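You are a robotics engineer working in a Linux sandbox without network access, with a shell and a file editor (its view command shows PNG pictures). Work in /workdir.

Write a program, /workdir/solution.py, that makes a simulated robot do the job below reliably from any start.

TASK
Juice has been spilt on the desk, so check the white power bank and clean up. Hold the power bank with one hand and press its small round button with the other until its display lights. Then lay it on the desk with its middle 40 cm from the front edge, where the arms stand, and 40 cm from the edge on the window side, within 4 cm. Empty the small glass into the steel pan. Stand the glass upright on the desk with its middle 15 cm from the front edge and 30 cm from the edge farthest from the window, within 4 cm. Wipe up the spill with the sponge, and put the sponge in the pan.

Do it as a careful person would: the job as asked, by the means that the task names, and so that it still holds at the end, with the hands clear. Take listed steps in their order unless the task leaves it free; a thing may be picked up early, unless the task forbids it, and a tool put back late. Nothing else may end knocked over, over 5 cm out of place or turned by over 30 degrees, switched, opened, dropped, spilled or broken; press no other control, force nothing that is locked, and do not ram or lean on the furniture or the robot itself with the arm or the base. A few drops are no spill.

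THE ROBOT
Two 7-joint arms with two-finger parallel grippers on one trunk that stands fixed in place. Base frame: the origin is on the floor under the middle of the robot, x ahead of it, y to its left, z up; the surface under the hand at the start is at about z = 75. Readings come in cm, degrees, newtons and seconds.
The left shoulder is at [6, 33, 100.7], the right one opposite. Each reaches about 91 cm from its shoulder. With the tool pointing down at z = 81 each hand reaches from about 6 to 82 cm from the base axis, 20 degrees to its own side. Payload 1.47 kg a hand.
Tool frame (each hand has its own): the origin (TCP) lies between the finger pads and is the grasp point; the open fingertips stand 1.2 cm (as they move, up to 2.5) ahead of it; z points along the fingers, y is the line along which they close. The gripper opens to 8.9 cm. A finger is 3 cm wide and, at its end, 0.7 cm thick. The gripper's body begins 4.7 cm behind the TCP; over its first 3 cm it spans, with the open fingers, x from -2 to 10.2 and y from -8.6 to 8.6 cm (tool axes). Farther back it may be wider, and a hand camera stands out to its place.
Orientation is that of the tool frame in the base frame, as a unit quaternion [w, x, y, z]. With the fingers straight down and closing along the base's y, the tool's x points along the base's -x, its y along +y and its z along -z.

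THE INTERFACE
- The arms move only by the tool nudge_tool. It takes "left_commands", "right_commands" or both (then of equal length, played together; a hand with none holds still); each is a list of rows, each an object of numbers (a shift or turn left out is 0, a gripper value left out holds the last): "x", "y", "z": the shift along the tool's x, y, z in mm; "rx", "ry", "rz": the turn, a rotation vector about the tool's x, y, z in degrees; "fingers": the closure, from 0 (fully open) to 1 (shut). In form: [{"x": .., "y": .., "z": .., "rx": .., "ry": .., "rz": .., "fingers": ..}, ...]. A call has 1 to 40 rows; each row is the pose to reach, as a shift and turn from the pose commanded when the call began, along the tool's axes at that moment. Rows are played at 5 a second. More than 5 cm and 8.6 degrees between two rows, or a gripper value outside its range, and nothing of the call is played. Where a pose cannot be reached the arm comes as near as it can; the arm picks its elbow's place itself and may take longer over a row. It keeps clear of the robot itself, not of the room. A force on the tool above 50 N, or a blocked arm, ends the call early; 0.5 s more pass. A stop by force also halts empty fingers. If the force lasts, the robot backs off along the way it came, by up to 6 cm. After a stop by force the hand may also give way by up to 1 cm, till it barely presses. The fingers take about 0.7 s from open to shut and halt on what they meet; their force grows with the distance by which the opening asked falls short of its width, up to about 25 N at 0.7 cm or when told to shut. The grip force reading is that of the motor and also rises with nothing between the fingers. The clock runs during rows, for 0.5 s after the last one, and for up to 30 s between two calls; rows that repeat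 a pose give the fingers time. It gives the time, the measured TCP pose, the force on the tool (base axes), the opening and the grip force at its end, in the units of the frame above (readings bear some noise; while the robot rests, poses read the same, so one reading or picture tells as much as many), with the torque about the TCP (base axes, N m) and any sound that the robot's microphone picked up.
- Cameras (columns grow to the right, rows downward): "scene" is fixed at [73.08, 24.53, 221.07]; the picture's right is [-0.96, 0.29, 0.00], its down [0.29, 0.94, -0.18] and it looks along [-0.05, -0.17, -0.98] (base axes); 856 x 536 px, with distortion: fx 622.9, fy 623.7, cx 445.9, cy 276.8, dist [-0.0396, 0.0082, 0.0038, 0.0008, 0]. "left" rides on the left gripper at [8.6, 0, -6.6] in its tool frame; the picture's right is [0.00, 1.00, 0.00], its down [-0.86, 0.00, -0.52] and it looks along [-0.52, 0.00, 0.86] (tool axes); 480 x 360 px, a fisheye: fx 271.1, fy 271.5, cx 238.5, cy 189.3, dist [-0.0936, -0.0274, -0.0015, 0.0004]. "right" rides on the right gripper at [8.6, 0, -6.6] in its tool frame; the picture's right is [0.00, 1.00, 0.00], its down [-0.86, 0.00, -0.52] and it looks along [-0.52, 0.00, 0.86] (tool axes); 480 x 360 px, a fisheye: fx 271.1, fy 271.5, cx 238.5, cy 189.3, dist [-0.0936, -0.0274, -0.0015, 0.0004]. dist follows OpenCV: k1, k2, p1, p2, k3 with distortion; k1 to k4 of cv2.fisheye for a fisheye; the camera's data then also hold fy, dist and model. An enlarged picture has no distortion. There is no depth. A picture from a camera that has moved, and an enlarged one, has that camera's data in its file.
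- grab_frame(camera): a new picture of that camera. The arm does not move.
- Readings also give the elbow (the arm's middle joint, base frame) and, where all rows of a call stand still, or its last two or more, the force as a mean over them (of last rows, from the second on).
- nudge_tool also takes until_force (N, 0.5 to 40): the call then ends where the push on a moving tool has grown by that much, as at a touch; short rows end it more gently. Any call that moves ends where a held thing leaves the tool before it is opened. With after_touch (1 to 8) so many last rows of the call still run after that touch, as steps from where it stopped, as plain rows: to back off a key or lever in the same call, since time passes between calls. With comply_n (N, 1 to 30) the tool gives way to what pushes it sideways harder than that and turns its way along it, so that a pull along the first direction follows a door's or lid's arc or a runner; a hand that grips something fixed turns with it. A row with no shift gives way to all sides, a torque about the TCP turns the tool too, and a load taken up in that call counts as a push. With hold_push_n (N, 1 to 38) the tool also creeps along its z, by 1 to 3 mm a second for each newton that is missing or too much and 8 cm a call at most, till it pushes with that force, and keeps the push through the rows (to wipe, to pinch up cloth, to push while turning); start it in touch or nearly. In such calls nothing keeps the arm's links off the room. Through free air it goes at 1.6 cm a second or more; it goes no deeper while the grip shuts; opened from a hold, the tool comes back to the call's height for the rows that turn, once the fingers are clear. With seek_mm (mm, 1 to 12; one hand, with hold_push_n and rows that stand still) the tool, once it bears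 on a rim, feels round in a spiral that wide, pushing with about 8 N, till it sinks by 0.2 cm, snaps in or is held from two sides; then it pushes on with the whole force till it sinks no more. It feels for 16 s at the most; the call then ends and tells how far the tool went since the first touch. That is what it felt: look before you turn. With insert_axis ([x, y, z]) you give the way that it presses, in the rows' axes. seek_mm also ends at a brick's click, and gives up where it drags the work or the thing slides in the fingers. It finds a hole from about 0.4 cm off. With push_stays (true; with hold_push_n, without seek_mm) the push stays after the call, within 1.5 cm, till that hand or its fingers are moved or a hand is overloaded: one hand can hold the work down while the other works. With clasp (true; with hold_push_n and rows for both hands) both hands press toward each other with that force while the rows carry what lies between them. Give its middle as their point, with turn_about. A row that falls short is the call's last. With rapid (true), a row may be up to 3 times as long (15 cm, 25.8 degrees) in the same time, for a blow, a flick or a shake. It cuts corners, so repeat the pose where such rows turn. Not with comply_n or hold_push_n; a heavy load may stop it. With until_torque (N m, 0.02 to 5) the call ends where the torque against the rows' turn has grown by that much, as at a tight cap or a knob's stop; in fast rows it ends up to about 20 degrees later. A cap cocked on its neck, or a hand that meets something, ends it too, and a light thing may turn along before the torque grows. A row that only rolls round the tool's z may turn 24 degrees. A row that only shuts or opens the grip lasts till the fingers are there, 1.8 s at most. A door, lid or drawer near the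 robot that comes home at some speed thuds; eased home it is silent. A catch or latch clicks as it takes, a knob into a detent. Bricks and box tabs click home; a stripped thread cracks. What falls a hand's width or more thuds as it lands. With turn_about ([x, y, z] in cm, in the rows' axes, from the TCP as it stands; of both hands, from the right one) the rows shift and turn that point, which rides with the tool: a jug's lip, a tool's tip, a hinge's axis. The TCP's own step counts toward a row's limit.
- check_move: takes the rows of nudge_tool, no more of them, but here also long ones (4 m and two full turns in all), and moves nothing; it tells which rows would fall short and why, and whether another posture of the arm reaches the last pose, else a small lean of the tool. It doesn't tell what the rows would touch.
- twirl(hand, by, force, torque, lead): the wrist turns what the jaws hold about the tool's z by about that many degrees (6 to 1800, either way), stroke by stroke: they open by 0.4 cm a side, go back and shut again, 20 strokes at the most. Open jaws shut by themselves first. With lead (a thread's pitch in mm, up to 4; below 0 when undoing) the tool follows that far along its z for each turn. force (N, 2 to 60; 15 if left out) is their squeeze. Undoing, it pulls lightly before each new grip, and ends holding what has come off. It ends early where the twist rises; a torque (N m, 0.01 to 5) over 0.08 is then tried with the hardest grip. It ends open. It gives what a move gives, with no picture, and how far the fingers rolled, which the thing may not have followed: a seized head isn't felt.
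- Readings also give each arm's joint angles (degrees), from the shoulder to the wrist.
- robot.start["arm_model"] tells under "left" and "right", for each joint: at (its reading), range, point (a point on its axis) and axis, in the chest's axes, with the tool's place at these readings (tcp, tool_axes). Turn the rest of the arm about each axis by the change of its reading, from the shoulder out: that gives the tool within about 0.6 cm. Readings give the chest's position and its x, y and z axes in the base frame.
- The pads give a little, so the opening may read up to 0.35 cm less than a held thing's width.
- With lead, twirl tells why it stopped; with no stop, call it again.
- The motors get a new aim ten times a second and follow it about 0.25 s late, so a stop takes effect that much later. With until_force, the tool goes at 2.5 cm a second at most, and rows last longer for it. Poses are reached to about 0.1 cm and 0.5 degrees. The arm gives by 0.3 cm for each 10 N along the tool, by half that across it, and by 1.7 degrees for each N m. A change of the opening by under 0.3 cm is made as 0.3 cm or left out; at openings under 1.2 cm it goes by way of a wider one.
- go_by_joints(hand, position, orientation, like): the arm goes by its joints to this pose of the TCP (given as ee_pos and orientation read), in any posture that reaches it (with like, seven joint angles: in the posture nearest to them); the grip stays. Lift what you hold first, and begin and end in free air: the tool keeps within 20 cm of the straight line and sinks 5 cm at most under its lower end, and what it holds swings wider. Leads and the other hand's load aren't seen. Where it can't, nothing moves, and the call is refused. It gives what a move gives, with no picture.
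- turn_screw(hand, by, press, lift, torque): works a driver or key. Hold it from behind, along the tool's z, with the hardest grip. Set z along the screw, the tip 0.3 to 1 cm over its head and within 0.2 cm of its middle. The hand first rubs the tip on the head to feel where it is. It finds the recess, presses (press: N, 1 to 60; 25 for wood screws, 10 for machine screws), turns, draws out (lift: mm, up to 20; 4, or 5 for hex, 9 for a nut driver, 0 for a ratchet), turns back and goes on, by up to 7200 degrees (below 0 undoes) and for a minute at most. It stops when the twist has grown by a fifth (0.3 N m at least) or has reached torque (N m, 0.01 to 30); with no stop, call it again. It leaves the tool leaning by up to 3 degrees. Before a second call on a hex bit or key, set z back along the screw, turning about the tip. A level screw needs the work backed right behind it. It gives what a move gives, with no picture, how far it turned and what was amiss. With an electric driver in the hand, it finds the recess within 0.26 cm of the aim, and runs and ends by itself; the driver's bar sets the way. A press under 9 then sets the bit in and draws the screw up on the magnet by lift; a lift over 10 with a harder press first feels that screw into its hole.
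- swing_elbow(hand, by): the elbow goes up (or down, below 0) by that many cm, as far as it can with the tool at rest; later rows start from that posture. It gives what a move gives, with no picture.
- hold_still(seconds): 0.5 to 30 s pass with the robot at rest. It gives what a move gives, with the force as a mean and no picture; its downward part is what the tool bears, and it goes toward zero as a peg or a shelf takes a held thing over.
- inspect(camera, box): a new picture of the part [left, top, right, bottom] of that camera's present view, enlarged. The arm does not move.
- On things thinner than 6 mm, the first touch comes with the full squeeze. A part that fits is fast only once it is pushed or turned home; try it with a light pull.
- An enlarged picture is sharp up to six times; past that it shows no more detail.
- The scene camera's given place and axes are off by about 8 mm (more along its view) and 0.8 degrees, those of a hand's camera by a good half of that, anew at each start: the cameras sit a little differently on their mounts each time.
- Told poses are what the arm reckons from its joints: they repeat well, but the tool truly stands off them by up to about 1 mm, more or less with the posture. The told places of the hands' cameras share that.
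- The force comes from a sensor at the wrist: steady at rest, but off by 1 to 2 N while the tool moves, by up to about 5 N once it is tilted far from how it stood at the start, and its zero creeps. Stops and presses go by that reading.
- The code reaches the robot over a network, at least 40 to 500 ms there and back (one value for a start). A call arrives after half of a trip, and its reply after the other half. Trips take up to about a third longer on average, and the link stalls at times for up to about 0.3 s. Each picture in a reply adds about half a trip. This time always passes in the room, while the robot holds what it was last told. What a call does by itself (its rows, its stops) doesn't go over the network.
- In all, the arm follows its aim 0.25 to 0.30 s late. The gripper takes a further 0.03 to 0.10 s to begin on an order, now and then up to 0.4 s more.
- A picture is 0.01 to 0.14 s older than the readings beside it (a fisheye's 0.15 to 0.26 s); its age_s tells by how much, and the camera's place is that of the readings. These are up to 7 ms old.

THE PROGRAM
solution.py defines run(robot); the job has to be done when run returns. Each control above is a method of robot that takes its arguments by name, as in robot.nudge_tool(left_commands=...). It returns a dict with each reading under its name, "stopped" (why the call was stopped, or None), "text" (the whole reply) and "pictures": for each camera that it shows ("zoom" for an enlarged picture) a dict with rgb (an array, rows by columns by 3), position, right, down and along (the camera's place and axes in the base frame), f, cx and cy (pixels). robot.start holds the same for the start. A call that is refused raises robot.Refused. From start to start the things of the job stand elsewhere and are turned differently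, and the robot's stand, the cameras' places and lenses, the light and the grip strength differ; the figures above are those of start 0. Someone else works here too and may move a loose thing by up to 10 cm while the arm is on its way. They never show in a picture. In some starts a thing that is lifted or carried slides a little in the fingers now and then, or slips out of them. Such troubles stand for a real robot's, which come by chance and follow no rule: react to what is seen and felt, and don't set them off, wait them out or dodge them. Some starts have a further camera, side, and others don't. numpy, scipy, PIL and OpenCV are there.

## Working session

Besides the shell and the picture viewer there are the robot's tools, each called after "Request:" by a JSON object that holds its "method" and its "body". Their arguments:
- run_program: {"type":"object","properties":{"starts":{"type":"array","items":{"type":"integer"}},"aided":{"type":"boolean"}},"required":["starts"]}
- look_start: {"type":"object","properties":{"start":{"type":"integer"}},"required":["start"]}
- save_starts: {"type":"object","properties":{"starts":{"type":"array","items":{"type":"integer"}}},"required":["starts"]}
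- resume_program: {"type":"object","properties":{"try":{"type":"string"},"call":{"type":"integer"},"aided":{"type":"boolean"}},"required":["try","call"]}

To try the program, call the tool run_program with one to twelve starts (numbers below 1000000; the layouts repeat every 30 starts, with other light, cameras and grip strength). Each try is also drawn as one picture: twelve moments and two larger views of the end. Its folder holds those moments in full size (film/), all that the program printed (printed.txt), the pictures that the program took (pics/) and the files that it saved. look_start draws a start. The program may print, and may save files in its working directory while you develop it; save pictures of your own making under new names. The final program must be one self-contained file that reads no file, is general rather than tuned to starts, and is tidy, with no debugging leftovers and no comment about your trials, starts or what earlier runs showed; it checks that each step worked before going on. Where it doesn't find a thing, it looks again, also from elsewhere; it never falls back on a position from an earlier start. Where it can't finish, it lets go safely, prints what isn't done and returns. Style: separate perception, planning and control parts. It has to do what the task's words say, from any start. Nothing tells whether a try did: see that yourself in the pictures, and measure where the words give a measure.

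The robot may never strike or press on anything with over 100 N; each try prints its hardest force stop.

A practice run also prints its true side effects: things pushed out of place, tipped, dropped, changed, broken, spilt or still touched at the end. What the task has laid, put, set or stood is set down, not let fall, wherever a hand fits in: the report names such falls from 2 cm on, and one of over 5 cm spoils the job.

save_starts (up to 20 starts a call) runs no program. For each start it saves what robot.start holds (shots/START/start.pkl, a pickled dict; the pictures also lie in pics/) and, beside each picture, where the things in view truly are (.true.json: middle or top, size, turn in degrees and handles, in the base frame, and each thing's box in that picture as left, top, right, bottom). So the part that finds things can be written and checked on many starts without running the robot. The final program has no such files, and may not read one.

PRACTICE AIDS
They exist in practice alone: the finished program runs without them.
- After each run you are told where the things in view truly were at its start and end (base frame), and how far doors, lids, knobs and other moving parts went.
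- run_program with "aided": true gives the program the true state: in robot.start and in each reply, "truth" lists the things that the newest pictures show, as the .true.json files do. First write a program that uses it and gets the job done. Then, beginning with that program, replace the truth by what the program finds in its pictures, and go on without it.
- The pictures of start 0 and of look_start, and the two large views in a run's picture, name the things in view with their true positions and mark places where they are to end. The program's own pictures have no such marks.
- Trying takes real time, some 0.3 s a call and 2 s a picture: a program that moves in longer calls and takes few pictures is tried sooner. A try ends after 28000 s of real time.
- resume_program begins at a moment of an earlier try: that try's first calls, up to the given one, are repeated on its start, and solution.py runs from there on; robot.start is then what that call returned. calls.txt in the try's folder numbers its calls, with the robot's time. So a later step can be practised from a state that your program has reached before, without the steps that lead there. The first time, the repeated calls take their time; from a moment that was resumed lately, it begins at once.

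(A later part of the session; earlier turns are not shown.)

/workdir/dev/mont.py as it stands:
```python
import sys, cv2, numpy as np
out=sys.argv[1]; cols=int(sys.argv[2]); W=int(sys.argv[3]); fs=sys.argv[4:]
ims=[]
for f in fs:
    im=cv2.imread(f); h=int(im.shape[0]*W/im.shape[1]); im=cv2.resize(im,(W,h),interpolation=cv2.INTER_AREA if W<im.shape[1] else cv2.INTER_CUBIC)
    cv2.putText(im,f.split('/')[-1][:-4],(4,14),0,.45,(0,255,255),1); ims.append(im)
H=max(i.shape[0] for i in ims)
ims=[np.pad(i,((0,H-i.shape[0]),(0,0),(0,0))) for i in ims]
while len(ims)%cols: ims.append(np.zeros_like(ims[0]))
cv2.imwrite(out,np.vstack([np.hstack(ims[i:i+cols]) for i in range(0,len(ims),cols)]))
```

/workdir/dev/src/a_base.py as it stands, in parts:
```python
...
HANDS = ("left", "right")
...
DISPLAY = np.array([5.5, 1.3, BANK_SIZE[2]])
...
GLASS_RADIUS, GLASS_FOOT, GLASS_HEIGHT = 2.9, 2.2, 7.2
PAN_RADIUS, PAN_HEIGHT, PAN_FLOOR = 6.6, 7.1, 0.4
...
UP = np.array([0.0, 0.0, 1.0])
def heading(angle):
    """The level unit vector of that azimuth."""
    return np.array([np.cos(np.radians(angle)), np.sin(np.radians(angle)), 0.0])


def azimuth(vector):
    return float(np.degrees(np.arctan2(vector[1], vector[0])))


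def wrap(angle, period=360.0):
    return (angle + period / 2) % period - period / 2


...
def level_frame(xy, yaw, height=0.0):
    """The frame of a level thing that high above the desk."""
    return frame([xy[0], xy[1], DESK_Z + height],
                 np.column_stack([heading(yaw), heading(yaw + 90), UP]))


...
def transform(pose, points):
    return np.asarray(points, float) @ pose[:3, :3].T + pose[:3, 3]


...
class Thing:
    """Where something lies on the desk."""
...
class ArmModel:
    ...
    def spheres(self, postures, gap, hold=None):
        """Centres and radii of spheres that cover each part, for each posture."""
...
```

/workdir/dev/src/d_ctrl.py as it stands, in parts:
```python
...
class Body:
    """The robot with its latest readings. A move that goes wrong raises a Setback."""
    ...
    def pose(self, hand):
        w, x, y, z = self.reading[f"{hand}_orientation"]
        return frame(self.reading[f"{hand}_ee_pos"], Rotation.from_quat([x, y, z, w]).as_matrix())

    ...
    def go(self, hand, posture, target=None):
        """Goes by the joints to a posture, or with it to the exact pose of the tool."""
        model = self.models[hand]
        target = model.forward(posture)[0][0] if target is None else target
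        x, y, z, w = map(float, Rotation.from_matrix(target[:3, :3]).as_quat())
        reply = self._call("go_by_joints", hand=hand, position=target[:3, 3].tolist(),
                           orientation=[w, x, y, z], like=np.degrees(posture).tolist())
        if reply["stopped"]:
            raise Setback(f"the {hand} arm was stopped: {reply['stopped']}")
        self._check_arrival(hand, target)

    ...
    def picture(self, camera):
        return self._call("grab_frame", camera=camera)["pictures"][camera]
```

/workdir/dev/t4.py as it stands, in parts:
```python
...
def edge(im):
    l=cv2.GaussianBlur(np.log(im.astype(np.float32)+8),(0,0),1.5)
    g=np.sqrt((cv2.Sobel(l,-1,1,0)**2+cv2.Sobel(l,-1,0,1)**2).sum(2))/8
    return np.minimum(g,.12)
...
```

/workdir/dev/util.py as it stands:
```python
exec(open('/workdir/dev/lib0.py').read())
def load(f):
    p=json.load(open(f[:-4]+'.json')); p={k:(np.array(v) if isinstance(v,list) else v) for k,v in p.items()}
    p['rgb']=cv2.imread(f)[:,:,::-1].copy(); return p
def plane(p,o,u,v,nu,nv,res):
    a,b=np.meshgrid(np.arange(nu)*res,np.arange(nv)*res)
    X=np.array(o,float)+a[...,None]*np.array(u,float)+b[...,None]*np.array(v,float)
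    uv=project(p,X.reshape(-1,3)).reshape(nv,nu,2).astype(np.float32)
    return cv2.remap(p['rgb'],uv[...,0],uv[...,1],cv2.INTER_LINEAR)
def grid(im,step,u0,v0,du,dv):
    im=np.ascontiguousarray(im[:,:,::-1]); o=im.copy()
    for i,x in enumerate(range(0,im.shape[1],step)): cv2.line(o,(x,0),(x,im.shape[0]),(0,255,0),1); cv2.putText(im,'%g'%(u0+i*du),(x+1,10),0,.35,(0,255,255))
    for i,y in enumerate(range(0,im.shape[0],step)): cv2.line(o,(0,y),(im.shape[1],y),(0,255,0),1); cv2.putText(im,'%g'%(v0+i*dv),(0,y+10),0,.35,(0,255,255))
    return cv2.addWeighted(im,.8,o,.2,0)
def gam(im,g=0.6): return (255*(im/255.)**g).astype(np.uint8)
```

View /tmp/s1.png

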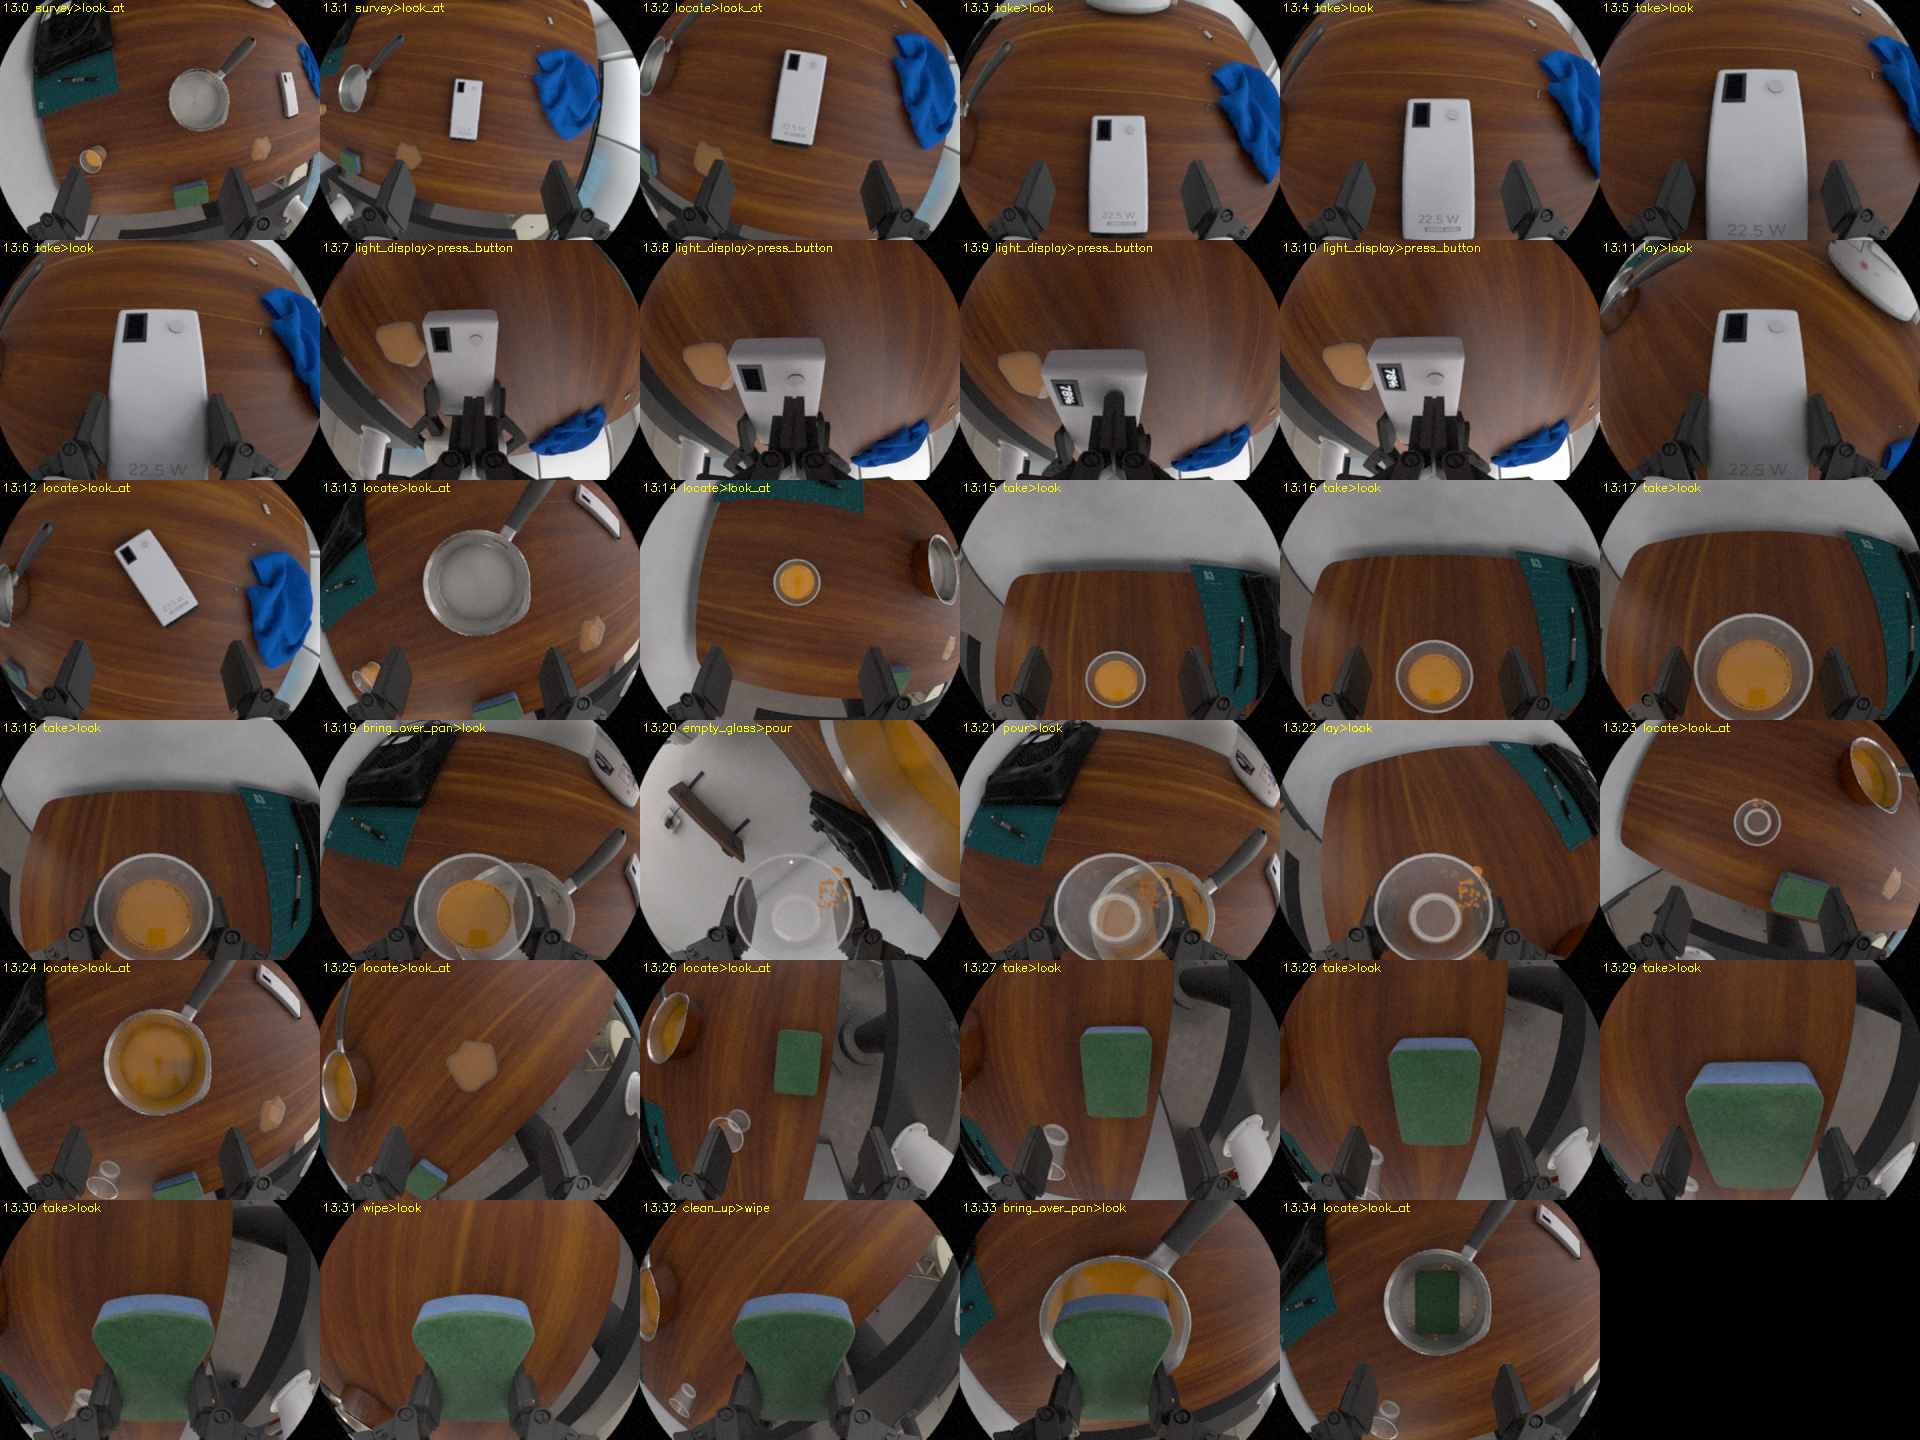

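```bash
cd /workdir/dev; ls ../runs; for r in 006 007 008 009; do ls -d ../runs/${r}*; ls ../runs/${r}*/pics | tr '\n' ' ' | cut -c1-400; echo; done; cat e5.py | cut -c1-220; python3 - <<'E'
import json,glob
for s in range(30):
    T=json.load(open(glob.glob(f'/workdir/shots/{s}/pics/*scene.true.json')[0]))
    T=T if isinstance(T,list) else T.get('things',T)
    d=[t for t in T if t['name']=='repair desk'][0]; print(s,d['top'][:2],d['yaw'],end=' | ')
E
```

```text
003_start21
004_start21
005_start21
006_start21
007_start21
008_start21
009_start21
010_start0
011_start1
011_start12
011_start13
011_start16
011_start17
011_start2
011_start21
011_start23
011_start27
011_start28
011_start3
011_start4
../runs/006_start21
000_left.json 000_left.png 000_right.json 000_right.png 000_scene.json 000_scene.png 000_side.json 000_side.png 008_left.json 008_left.png 013_left.json 013_left.png 015_left.json 015_left.png 018_left.json 018_left.png 020_left.json 020_left.png 023_left.json 023_left.png 025_left.json 025_left.png 028_left.json 028_left.png 030_scene.json 030_scene.png 031_zoom.json 031_zoom.png 035_left.json 03

../runs/007_start21
000_left.json 000_left.png 000_right.json 000_right.png 000_scene.json 000_scene.png 000_side.json 000_side.png 005_left.json 005_left.png 006_zoom.json 006_zoom.png 016_left.json 016_left.png 029_right.json 029_right.png 030_zoom.json 030_zoom.png 033_right.json 033_right.png 034_zoom.json 034_zoom.png 036_right.json 036_right.png 037_zoom.json 037_zoom.png 040_right.json 040_right.png 041_zoom.j

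../runs/008_start21
047_left.json 047_left.png 053_left.json 053_left.png 060_left.json 060_left.png 062_left.json 062_left.png 065_left.json 065_left.png 067_left.json 067_left.png 068_scene.json 068_scene.png 069_zoom.json 069_zoom.png 071_left.json 071_left.png 073_left.json 073_left.png 076_left.json 076_left.png 077_scene.json 077_scene.png 078_zoom.json 078_zoom.png 

../runs/009_start21
067_left.json 067_left.png 069_left.json 069_left.png 071_left.json 071_left.png 074_left.json 074_left.png 

def run(robot):
    b=B(robot); L=Chain(robot.start,'left'); Rr=Chain(robot.start,'right')
    def go(h,T):
        c=L if h=='left' else Rr
        q,e=c.ik(T,NOM,pull=NOM)
        r=b.joints(h,T,np.degrees(q[0])); b.show(h,'gbj')
    def sh(tag=''):
        r=b.last; print(tag,r['time_s'],r['left_ee_pos'],r['left_ft_force'],r['left_finger_gap'],r['left_grasp_force'],r['stopped'])
    go('right',pose([42,-35,98],tool_R(80,35)))
    go('left',pose([55,25,100],tool_R(0,20)))
    sp=b.truth('sponge'); C=np.array(sp['corners']); e1=C[1]-C[0]; e2=C[2]-C[1]; e=e1 if np.linalg.norm(e1)>np.linalg.norm(e2) else e2
    az=np.degrees(np.arctan2(e[1],e[0])); az=(az+90)%180-90
    R=tool_R(az,0); g=np.array(sp['centre']); g[2]=78.3
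    b.move('left',pose(g+[0,0,10],R)); zoom(b,'left',g,110); b.move('left',pose(g,R),step=2)
    for f in (.3,.35,.4,.45,.5,.55):
        b.grip('left',f,2); sh(f)
    b.call('grab_frame',camera='left')
    b.move('left',pose(g+[0,0,8],R)); sh(); print(b.truth('sponge'))
    S=np.array([48,-12,78.3]); R=tool_R(0,0)
    b.move('left',pose(S+[0,9,8],R)); b.move('left',pose(S+[0,9,.8],R)); sh()
    for i in range(14):
        b.call('nudge_tool',left_commands=[dict(z=1.5)]); sh(i)
        if b.last['left_ft_force'][2]>6:break
    zoom(b,'right',S+[0,4,-3],100)
    z=b.T('left')[2,3]
    for dy in (-9,9,-9):
        b.move('left',pose([S[0],S[1]+dy,z],R),step=1.2); sh('wipe'); zoom(b,'right',S+[0,0,-3],100); print(b.truth('sponge'))
    b.move('left',pose([S[0],S[1]+14,z+10],R))
    zoom(b,'right',S+[0,0,-3],100); b.call('grab_frame',camera='left')
0 [72.2, 0.0] -90.0 | 1 [72.2, 0.0] -90.0 | 2 [77.2, 0.0] -90.0 | 3 [82.2, 0.0] -90.0 | 4 [77.2, 0.0] -90.0 | 5 [77.2, -5.0] -90.0 | 6 [82.2, -5.0] -90.0 | 7 [77.2, 5.0] -90.0 | 8 [77.2, 5.0] -90.0 | 9 [77.2, 0.0] -90.0 | 10 [77.2, 0.0] -90.0 | 11 [77.2, 0.0] -90.0 | 12 [72.2, -15.0] -90.0 | 13 [72.2, 0.0] -90.0 | 14 [72.2, 0.0] -90.0 | 15 [72.2, 0.0] -90.0 | 16 [77.2, 5.0] -90.0 | 17 [72.2, -5.0] -90.0 | 18 [67.2, -10.0] -90.0 | 19 [72.2, 0.0] -90.0 | 20 [77.2, -5.0] -90.0 | 21 [77.2, -5.0] -90.0 | 22 [77.2, 0.0] -90.0 | 23 [77.2, 0.0] -90.0 | 24 [77.2, 0.0] -90.0 | 25 [77.2, 0.0] -90.0 | 26 [82.2, -5.0] -90.0 | 27 [82.2, 0.0] -90.0 | 28 [77.2, 0.0] -90.0 | 29 [72.2, 0.0] -90.0 | 
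```

```bash
cd /workdir/dev; cat > /tmp/sp.py <<'E'
exec(open('util.py').read())
import glob
ims=[];ims2=[]
for f in sorted(glob.glob('../runs/01[01]*/log.pkl')):
    L=pickle.load(open(f,'rb'))['log']
    w=[i for i,e in enumerate(L) if e['where']=='clean_up>locate>look_at'][1]; c=[i for i,e in enumerate(L) if e['where']=='clean_up>wipe'][0]
    xy=L[w]['things']['spill'][0]
    for i,o in((w,ims),(c,ims2)):
        p=dict(L[i]['pic']);p['rgb']=cv2.imdecode(p['png'],1)
        o.append(gam(plane(p,[xy[0]+9,xy[1]+9,75],[0,-1,0],[-1,0,0],144,144,.125),.7)[:,:,::-1])
cv2.imwrite('/tmp/a.png',np.vstack([np.hstack(ims),np.hstack(ims2)]))
E
python3 /tmp/sp.py
```

```text
(no output)
```

View /tmp/a.png

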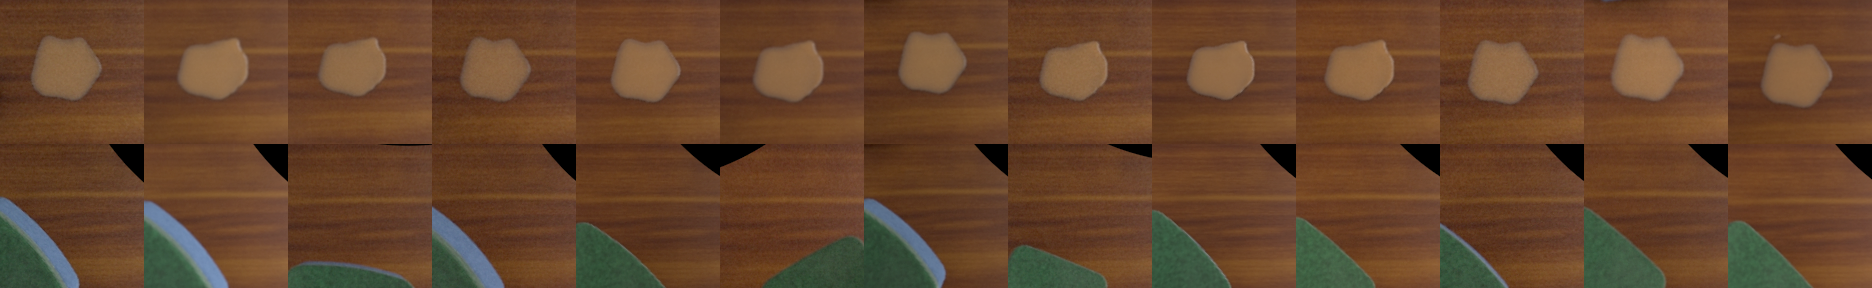

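```bash
cd /workdir/dev; ls ../runs/007_start21/pics | grep png | tr '\n' ' '; python3 mont.py /tmp/a.png 5 380 ../runs/007_start21/pics/0{30,34,37,41}_zoom.png $(ls ../runs/007_start21/pics/*zoom.png | tail -1)
```

```text
000_left.png 000_right.png 000_scene.png 000_side.png 005_left.png 006_zoom.png 016_left.png 029_right.png 030_zoom.png 033_right.png 034_zoom.png 036_right.png 037_zoom.png 040_right.png 041_zoom.png 044_right.png 045_zoom.png 046_left.png 
```

View /tmp/a.png

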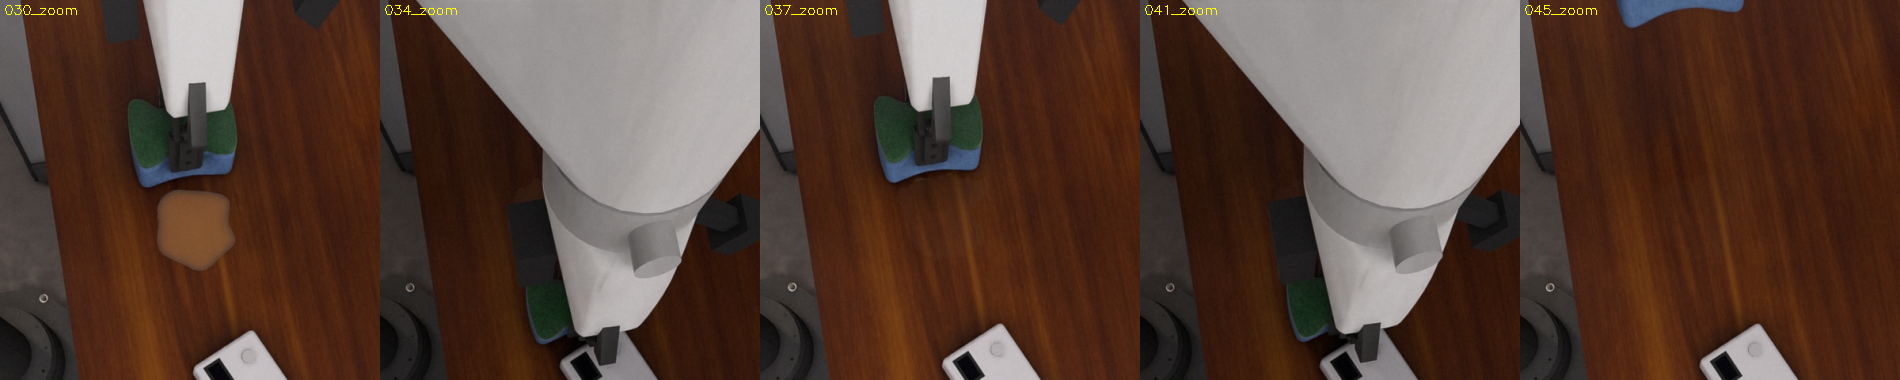

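```bash
cd /workdir/dev; cat > src/b_eyes.py <<'E'
# ======================================================================================
# Perception: outlines of known size are laid over the pictures where their edges fit
# ======================================================================================

class View:
    """One picture with its camera. Its cues are images of log colour, NaN where hidden."""

    def __init__(self, picture, correction=np.zeros(3)):
        self.lens = picture
        self.axes = np.array([picture["right"], picture["down"], picture["along"]])
        self.position = picture["position"] + correction @ self.axes
        smooth = cv2.GaussianBlur(picture["rgb"].astype(np.float32), (0, 0), 0.7)
        red, green, blue = cv2.split(np.log(smooth + 6))
        pale, wide = np.minimum(np.minimum(red, green), blue), np.ones((9, 9), np.uint8)
        self.cues = {"pale": pale, "dark": -pale, "warm": red - blue, "grey": blue - red,
                     "cool": np.maximum(green, blue) - red, "yellow": green - blue,
                     "ridge": cv2.morphologyEx(pale, cv2.MORPH_TOPHAT, wide)}

    def project(self, points):
        """Pixel columns and rows of points; far outside the picture if they are not in it."""
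        own = np.asarray(points - self.position, np.float32) @ self.axes.T.astype(np.float32)
        x, y, z = np.moveaxis(own, -1, 0)
        aside = np.sqrt(x * x + y * y) + 1e-6
        angle, lens = np.arctan2(aside, z), self.lens
        k1, k2, k3, k4 = map(float, lens["dist"])
        square = angle * angle
        scale = angle * (1 + square * (k1 + square * (k2 + square * (k3 + square * k4)))) / aside
        return (np.where(angle < 1.0, x * scale * lens["f"] + lens["cx"], -1e3).astype(np.float32),
                (y * scale * lens["fy"] + lens["cy"]).astype(np.float32))

    def sample(self, cue, points):
        """The cue at an array of points in space."""
        columns, rows = (part.reshape(-1, part.shape[-1]) for part in self.project(points))
        return cv2.remap(self.cues[cue], columns, rows, cv2.INTER_LINEAR,
                         borderValue=np.nan).reshape(points.shape[:-1])

    def pixel_size(self, point):
        return np.linalg.norm(point - self.position) / self.lens["f"]

    def doubt(self, point):
        """By about how much a place on the desk may be misjudged from here."""
        ray = point - self.position
        return 0.15 + 0.008 * (ray @ ray) / max(1.0, -ray[2])

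    def covered(self, centres, radii):
        """The pixels behind these spheres."""
        mask = np.zeros(self.cues["pale"].shape, np.uint8)
        for centre, radius, column, row in zip(centres, radii, *self.project(centres)):
            if column > -500:
                size = min(radius / self.pixel_size(centre), 500)
                cv2.circle(mask, (round(column), round(row)), round(size), 1, -1)
        return mask > 0

    def without(self, centres, radii):
        """This view, but for what lies behind these spheres."""
        view, mask = copy(self), self.covered(centres, radii)
        view.cues = {name: np.where(mask, np.float32("nan"), cue) for name, cue in self.cues.items()}
        return view


class Outline:
    """Marks on a thing's edges. Across each the cue falls, outward, by some contrast."""

    def __init__(self, cue, contrast, marks, period=360.0, grid=1.0, span=(-1.0, 1.0)):
        marks = np.vstack(marks)
        self.cue, self.contrast, self.period, self.grid, self.span = cue, contrast, period, grid, span
        self.points, self.normals, self.walls = marks[:, :3], marks[:, 3:6], marks[:, 6]

    def contrasts(self, view, poses, reach, every=1):
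        """By pose and mark, between points that far to both sides of the edge. Where a
        wall below the edge faces the camera, its foot is the outline."""
        turns = poses[:, :3, :3].transpose(0, 2, 1).astype(np.float32)
        points = self.points[::every].astype(np.float32) @ turns + poses[:, None, :3, 3].astype(np.float32)
        normals = self.normals[::every].astype(np.float32) @ turns
        if self.walls.any():
            facing = (normals * (view.position.astype(np.float32) - points)).sum(-1) > 0
            points[..., 2] -= facing * self.walls[::every]
        inner, outer = (view.sample(self.cue, points + side * reach * normals) for side in self.span)
        return inner - outer

    def scores(self, view, poses, reach, ceiling, every=1):
        parts = np.array_split(poses, len(poses) // 8000 + 1)
        contrasts = np.vstack([self.contrasts(view, part, reach, every) for part in parts])
        return np.nan_to_num(np.tanh(contrasts / (ceiling * self.contrast))).mean(1)

    def refine(self, view, poses, free):
        """Shifts and turns each pose to where the edges are sharpest. free holds the first
        steps along and about the pose's axes."""
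        steps = np.array(list(product(*[(0.0, -size, size) if size else (0.0,) for size in free])))
        finest = 1.3 * view.pixel_size(poses[0, :3, 3])
        for share in (1.0, 1.0, 0.5, 0.5, 0.25, 0.25, 0.12, 0.12, 0.06, 0.06):
            moves = np.tile(np.eye(4), (len(steps), 1, 1))
            moves[:, :3, :3] = Rotation.from_rotvec(share * steps[:, 3:], degrees=True).as_matrix()
            moves[:, :3, 3] = share * steps[:, :3]
            trials = poses[:, None] @ moves
            reach = max(finest, 1.3 * share * max(free[:3]))
            scores = self.scores(view, trials.reshape(-1, 4, 4), reach, 4.0).reshape(len(poses), -1)
            poses = trials[np.arange(len(poses)), scores.argmax(1)]
        return poses[scores.max(1).argmax()]

    def support(self, view, pose):
        """The share of the marks that are in sight, and of those the share that fit."""
        reach = max(0.2, 2.0 * view.pixel_size(pose[:3, 3]))
        contrasts = self.contrasts(view, pose[None], reach)[0]
        in_sight = np.isfinite(contrasts)
        return in_sight.mean(), (contrasts > self.contrast).sum() / max(1, in_sight.sum())

    def search(self, view, places, yaws):
        """The best fitting pose on the desk, about one of these places and yaws."""
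        turns = np.array([level_frame([0.0, 0.0], yaw) for yaw in yaws])
        poses = np.tile(turns, (len(places), 1, 1))
        poses[:, :2, 3] = places.repeat(len(turns), axis=0)
        scores = self.scores(view, poses, 0.9 * self.grid, 1.5, every=3)
        free = (self.grid / 2, self.grid / 2, 0, 0, 0, 4.0 if self.period else 0)
        return self.refine(view, poses[np.argsort(-scores)[:12]], free)


def line_marks(begin, end, count, wall=0.0):
    """Marks (point, normal, height of the wall below); the normals point to the right."""
    along = np.subtract(end, begin) / np.linalg.norm(np.subtract(end, begin))
    return np.hstack([np.linspace(begin, end, count), np.tile([*np.cross(along, UP), wall], (count, 1))])


def box_marks(middle, length, width, corner, counts, wall=0.0):
    """Marks on the sides of a level rectangle, clear of its rounded corners."""
    sides = []
    for turn, (half, out), count in zip((0, 90, 180, 270), [(length / 2, width / 2), (width / 2, length / 2)] * 2,
                                        counts * 2):
        along, centre = (half - corner) * heading(turn), middle + out * heading(turn - 90)
        sides.append(line_marks(centre - along, centre + along, count, wall))
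    return np.vstack(sides)


def ring_marks(radius, height, count):
    outward = np.array([heading(angle) for angle in np.arange(count) * 360 / count])
    return np.hstack([radius * outward + height * UP, outward, np.zeros((count, 1))])


def inward(marks):
    return marks * [1, 1, 1, -1, -1, -1, 1]


OUTLINES = {
    "bank": Outline("pale", 0.3, [box_marks([0.37, 0.0, 2.25], 14.5, 6.55, 0.8, (16, 10), 2.0),
                                  inward(box_marks(DISPLAY, 2.7, 1.65, 0.3, (5, 3)))]),
    "sponge": Outline("cool", 0.2, [box_marks([0.0, 0.0, 3.1], 9.5, 6.6, 1.0, (13, 10), 2.9)], 180.0),
    "pan": Outline("pale", 0.25, [ring_marks(6.9, PAN_HEIGHT, 61)], 0.0, 0.7),
    "glass": Outline("ridge", 0.08, [ring_marks(2.87, GLASS_HEIGHT, 37), inward(ring_marks(2.87, GLASS_HEIGHT, 37))],
                     0.0, 0.3, (0.0, 1.6)),
}
E
cat > ptest.py <<'E'
import sys,glob,pickle,time
from copy import copy
for f in ('a_base','b_eyes','c_plan','d_ctrl'): exec(open(f'/workdir/dev/src/{f}.py').read())
np.set_printoptions(precision=2,suppress=True,linewidth=170)
def tthing(name,T):
    T={t['name']:t for t in T or []}
    if name=='bank' and 'power bank' in T: return Thing(T['power bank']['centre'],T['power bank']['yaw']+180)
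    if name=='glass' and 'small glass' in T: return Thing(T['small glass']['centre'])
    if name=='sponge' and 'sponge' in T:
        c=np.array(T['sponge']['corners']); return Thing(T['sponge']['centre'],azimuth(max([c[1]-c[0],c[2]-c[1]],key=np.linalg.norm)))
    if name=='pan' and 'spare pan' in T and 'milk pan' in T:
        p=np.array(T['spare pan']['top']); return Thing(p,azimuth(np.array(T['milk pan']['centre'])-p))
def pic(e):
    p=dict(e['pic']); p['rgb']=cv2.imdecode(p['png'],1); return p
def runs(pat='01[01]*'):
    for f in sorted(glob.glob(f'/workdir/runs/{pat}/log.pkl')): yield f.split('start')[-1].split('/')[0],pickle.load(open(f,'rb'))
class FakeRobot:
    def __init__(s,start): s.start=start
def draw(view,outline,pose,im,col=(0,255,0),k=1):
    p=transform(pose,outline.points); n=outline.normals@pose[:3,:3].T
    p[:,2]-=((n*(view.position-p)).sum(1)>0)*outline.walls
    for u,v in zip(*view.project(p)):
        if u>-100: cv2.circle(im,(int(round((u+.5)*k-.5)),int(round((v+.5)*k-.5))),1,col,-1)
def show(view,k=1): return cv2.resize((255*(view.lens['rgb'][:,:,::-1]/255.)**.7).astype(np.uint8),None,fx=k,fy=k,interpolation=cv2.INTER_CUBIC)
E
cat > /tmp/t.py <<'E'
exec(open('ptest.py').read())
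IDX={'bank':[1,2,3,4,12],'glass':[0,14,15,16,23],'pan':[0,13,19,21,24,33,34],'sponge':[0,26,27,28,34]}
for name in IDX:
  o=OUTLINES[name]
  for i in IDX[name]:
    R=[];t0=time.time()
    for s,D in runs():
        if len(D['log'])!=35: continue
        e=D['log'][i]; t=tthing(name,e['truth'])
        if not t: continue
        v=View(pic(e)); g=np.arange(-12,12.01,o.grid); pl=np.stack(np.meshgrid(g,g),-1).reshape(-1,2)+t.xy+np.random.uniform(-3,3,2)
        P=o.search(v,pl,np.arange(0,o.period or 1,9))
        R.append([np.linalg.norm(P[:2,3]-t.xy),wrap(azimuth(P[:3,0])-t.yaw,o.period) if o.period else 0,*o.support(v,P)])
    R=np.array(R); print(name,i,'%.2fs'%((time.time()-t0)/len(R)),'err',R[:,0],'yaw',np.abs(R[:,1]).max().round(1),'\n      vis',R[:,2].min().round(2),'fit',R[:,3])
E
python3 /tmp/t.py
```

```text
bank 1 0.08s err [0.58 0.43 0.28 0.52 0.23 0.5  0.82 0.5  0.22 0.36] yaw 2.2 
      vis 1.0 fit [1.   1.   1.   1.   0.82 1.   1.   1.   1.   1.  ]
bank 2 0.07s err [0.28 0.19 0.2  0.35 0.5  0.42 0.71 0.25 0.12 0.18] yaw 1.5 
      vis 1.0 fit [1.   1.   1.   0.94 1.   1.   1.   1.   0.96 1.  ]
bank 3 0.08s err [0.33 0.5  0.31 0.21 0.61 0.94 0.81 0.29 0.38 0.45] yaw 1.0 
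      vis 1.0 fit [0.75 0.88 0.91 0.91 0.9  0.82 0.91 0.84 0.74 0.85]
bank 4 0.08s err [0.37 2.33 0.27 0.25 0.57 0.95 0.7  0.47 0.39 0.13] yaw 1.0 
      vis 0.85 fit [0.71 0.6  0.9  0.9  0.75 0.69 0.8  0.63 0.65 0.66]
bank 12 0.08s err [0.26 0.15 0.2  0.35 0.7  0.49 0.69 0.13 0.12 0.1 ] yaw 1.5 
      vis 1.0 fit [0.96 0.97 0.97 0.99 0.96 1.   1.   1.   1.   1.  ]
glass 0 0.02s err [0.56 0.54 0.64 0.56 5.03 0.34 0.42 0.56 0.98 0.68] yaw 0.0 
      vis 1.0 fit [1.   1.   1.   1.   0.24 1.   1.   0.74 1.   1.  ]
glass 14 0.02s err [0.48 0.44 0.43 0.31 0.88 0.11 0.27 0.43 0.5  0.63] yaw 0.0 
      vis 1.0 fit [1.   1.   0.72 1.   0.78 1.   0.84 1.   1.   1.  ]
glass 15 0.03s err [0.46 0.21 0.88 0.62 1.13 0.23 0.67 0.21 0.51 0.86] yaw 0.0 
      vis 1.0 fit [1.   1.   0.54 1.   1.   0.82 1.   1.   0.81 1.  ]
glass 16 0.03s err [ 0.42  0.19 12.41  0.61  1.03  5.36  0.79  0.28  0.66  0.75] yaw 0.0 
      vis 0.89 fit [1.   1.   0.51 1.   1.   0.42 0.58 0.84 0.53 1.  ]
glass 23 0.02s err [0.48 0.46 0.39 0.32 0.9  0.15 0.29 0.44 0.42 0.6 ] yaw 0.0 
      vis 1.0 fit [1.   1.   0.69 0.99 0.59 0.99 0.8  1.   1.   1.  ]
pan 0 0.01s err [0.42 1.29 1.15 0.18 1.46 0.09 0.52 0.47 0.31 0.88] yaw 0.0 
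      vis 0.36 fit [0.84 0.7  0.93 0.85 0.95 0.86 0.92 0.89 1.   1.  ]
pan 13 0.02s err [0.32 0.28 0.5  0.61 1.04 0.06 0.33 0.45 0.7  0.62] yaw 0.0 
      vis 1.0 fit [0.82 0.52 0.92 0.59 0.95 0.9  0.93 0.85 0.57 0.67]
pan 19 0.01s err [5.68 5.18 5.34 4.69 1.28 0.19 0.63 0.32 4.82 6.32] yaw 0.0 
      vis 0.75 fit [0.73 0.96 0.34 0.59 0.47 0.66 0.5  0.67 0.47 1.  ]
pan 21 0.01s err [5.41 4.98 6.25 5.08 1.16 0.21 0.64 0.31 0.65 6.21] yaw 0.0 
      vis 0.74 fit [0.67 1.   0.38 0.68 0.7  0.81 0.71 0.78 0.5  0.98]
pan 24 0.01s err [0.35 0.23 0.52 0.25 1.1  0.02 0.24 0.43 0.95 0.84] yaw 0.0 
      vis 1.0 fit [0.79 0.54 0.9  0.52 0.95 0.9  0.93 0.85 0.41 0.41]
pan 33 0.01s err [ 0.45  0.63  0.28  0.05  1.24  0.24  0.24  0.36 12.42 13.83] yaw 0.0 
      vis 0.97 fit [0.56 0.44 0.56 0.39 0.48 0.54 0.57 0.61 0.18 0.13]
pan 34 0.01s err [0.23 0.2  0.3  0.24 1.05 0.04 0.29 0.45 0.8  0.58] yaw 0.0 
      vis 1.0 fit [0.66 0.56 0.82 0.52 0.95 0.87 0.93 0.85 0.49 0.52]
sponge 0 0.04s err [0.43 0.64 1.03 0.44 1.55 0.38 0.26 0.24 0.32 0.62] yaw 1.8 
      vis 1.0 fit [0.65 0.67 1.   1.   1.   1.   1.   1.   1.   1.  ]
sponge 26 0.03s err [0.43 0.55 0.24 0.36 1.06 0.23 0.41 0.42 0.55 0.62] yaw 0.8 
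      vis 1.0 fit [1. 1. 1. 1. 1. 1. 1. 1. 1. 1.]
sponge 27 0.03s err [0.54 0.61 0.28 0.35 0.97 0.16 0.22 0.33 0.55 0.6 ] yaw 0.8 
      vis 1.0 fit [1.   0.87 1.   0.98 0.5  1.   1.   1.   0.78 0.8 ]
sponge 28 0.03s err [0.54 0.54 0.3  0.32 0.99 0.15 0.23 0.38 0.43 0.57] yaw 1.3 
      vis 1.0 fit [1.   0.76 1.   0.78 0.5  1.   0.7  1.   0.5  0.78]
sponge 34 0.03s err [0.48 0.53 0.2  0.38 1.16 0.3  0.35 0.43 0.49 0.64] yaw 2.3 
      vis 1.0 fit [1.   1.   1.   1.   0.76 0.83 0.93 1.   1.   1.  ]
```

```bash
cd /workdir/dev; cat > /tmp/t.py <<'E'
exec(open('ptest.py').read())
from util import grid,gam
T=np.load('mountT.npy'); i=0; acc=[];acc2=[]
xs,zs=np.meshgrid(np.arange(-3,4,.02),np.arange(3,-5,-.02))
G=np.concatenate([np.stack([xs,np.full_like(xs,y),zs],-1) for y in(-4.44,4.44)],1)
for s in range(30):
    d=pickle.load(open(f'../shots/{s}/start.pkl','rb')); b=Body(FakeRobot(d))
    for h in HANDS:
        v=View(d['pictures'][h]); l=cv2.GaussianBlur(np.log(v.lens['rgb'].astype(np.float32)+8),(0,0),1.0)
        v.cues['e']=np.minimum(np.sqrt((cv2.Sobel(l,-1,1,0)**2+cv2.Sobel(l,-1,0,1)**2).sum(2))/8,.15)
        X=transform(b.pose(h),G-T[i]); acc.append(v.sample('e',X)); acc2.append(v.sample('pale',X)); i+=1
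e=np.nanmean(acc,0); m=np.exp(np.nanmean(acc2,0))
f=lambda a:np.dstack([np.nan_to_num(a)/np.nanmax(a)*255]*3).astype(np.uint8)
cv2.imwrite('/tmp/a.png',np.hstack([grid(f(m),50,-3,3,1,-1),grid(f(e),50,-3,3,1,-1)]))
E
python3 /tmp/t.py 2>&1 | grep -v -i warn
```

```text
Traceback (most recent call last):
  File "/tmp/t.py", line 2, in <module>
    from util import grid,gam
ModuleNotFoundError: No module named 'util'
```

View /tmp/a.png

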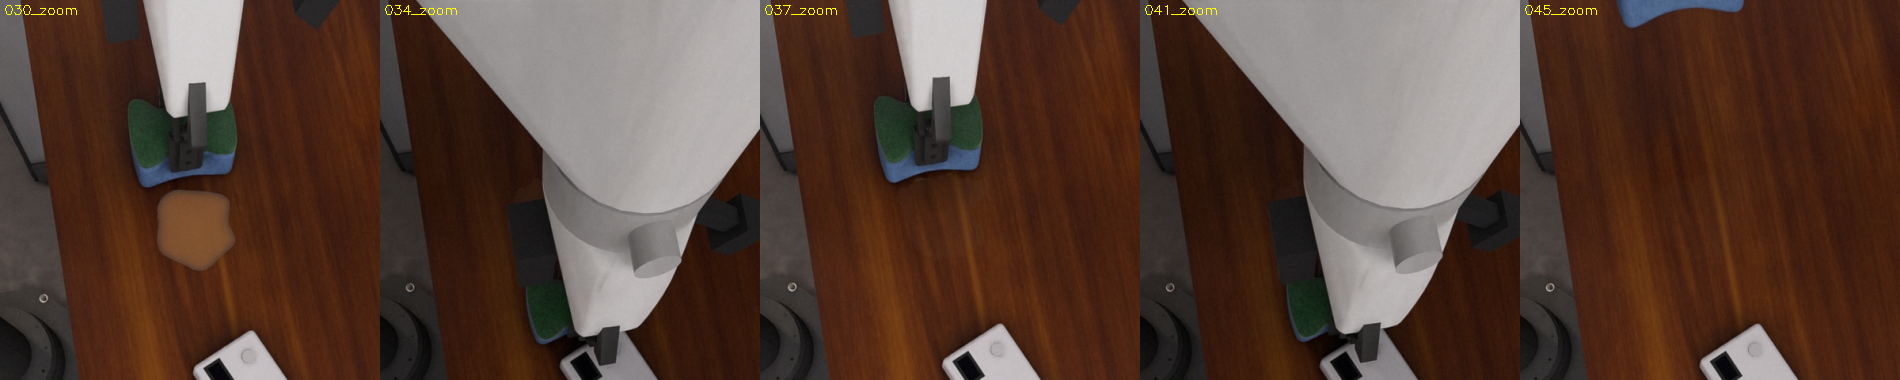

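```bash
cd /workdir/dev; sed -i 's/^import sys,glob,pickle,time/import sys,glob,pickle,time,warnings; sys.path.insert(0,"\/workdir\/dev"); warnings.simplefilter("ignore")/' ptest.py; python3 /tmp/t.py
```

```text
(no output)
```

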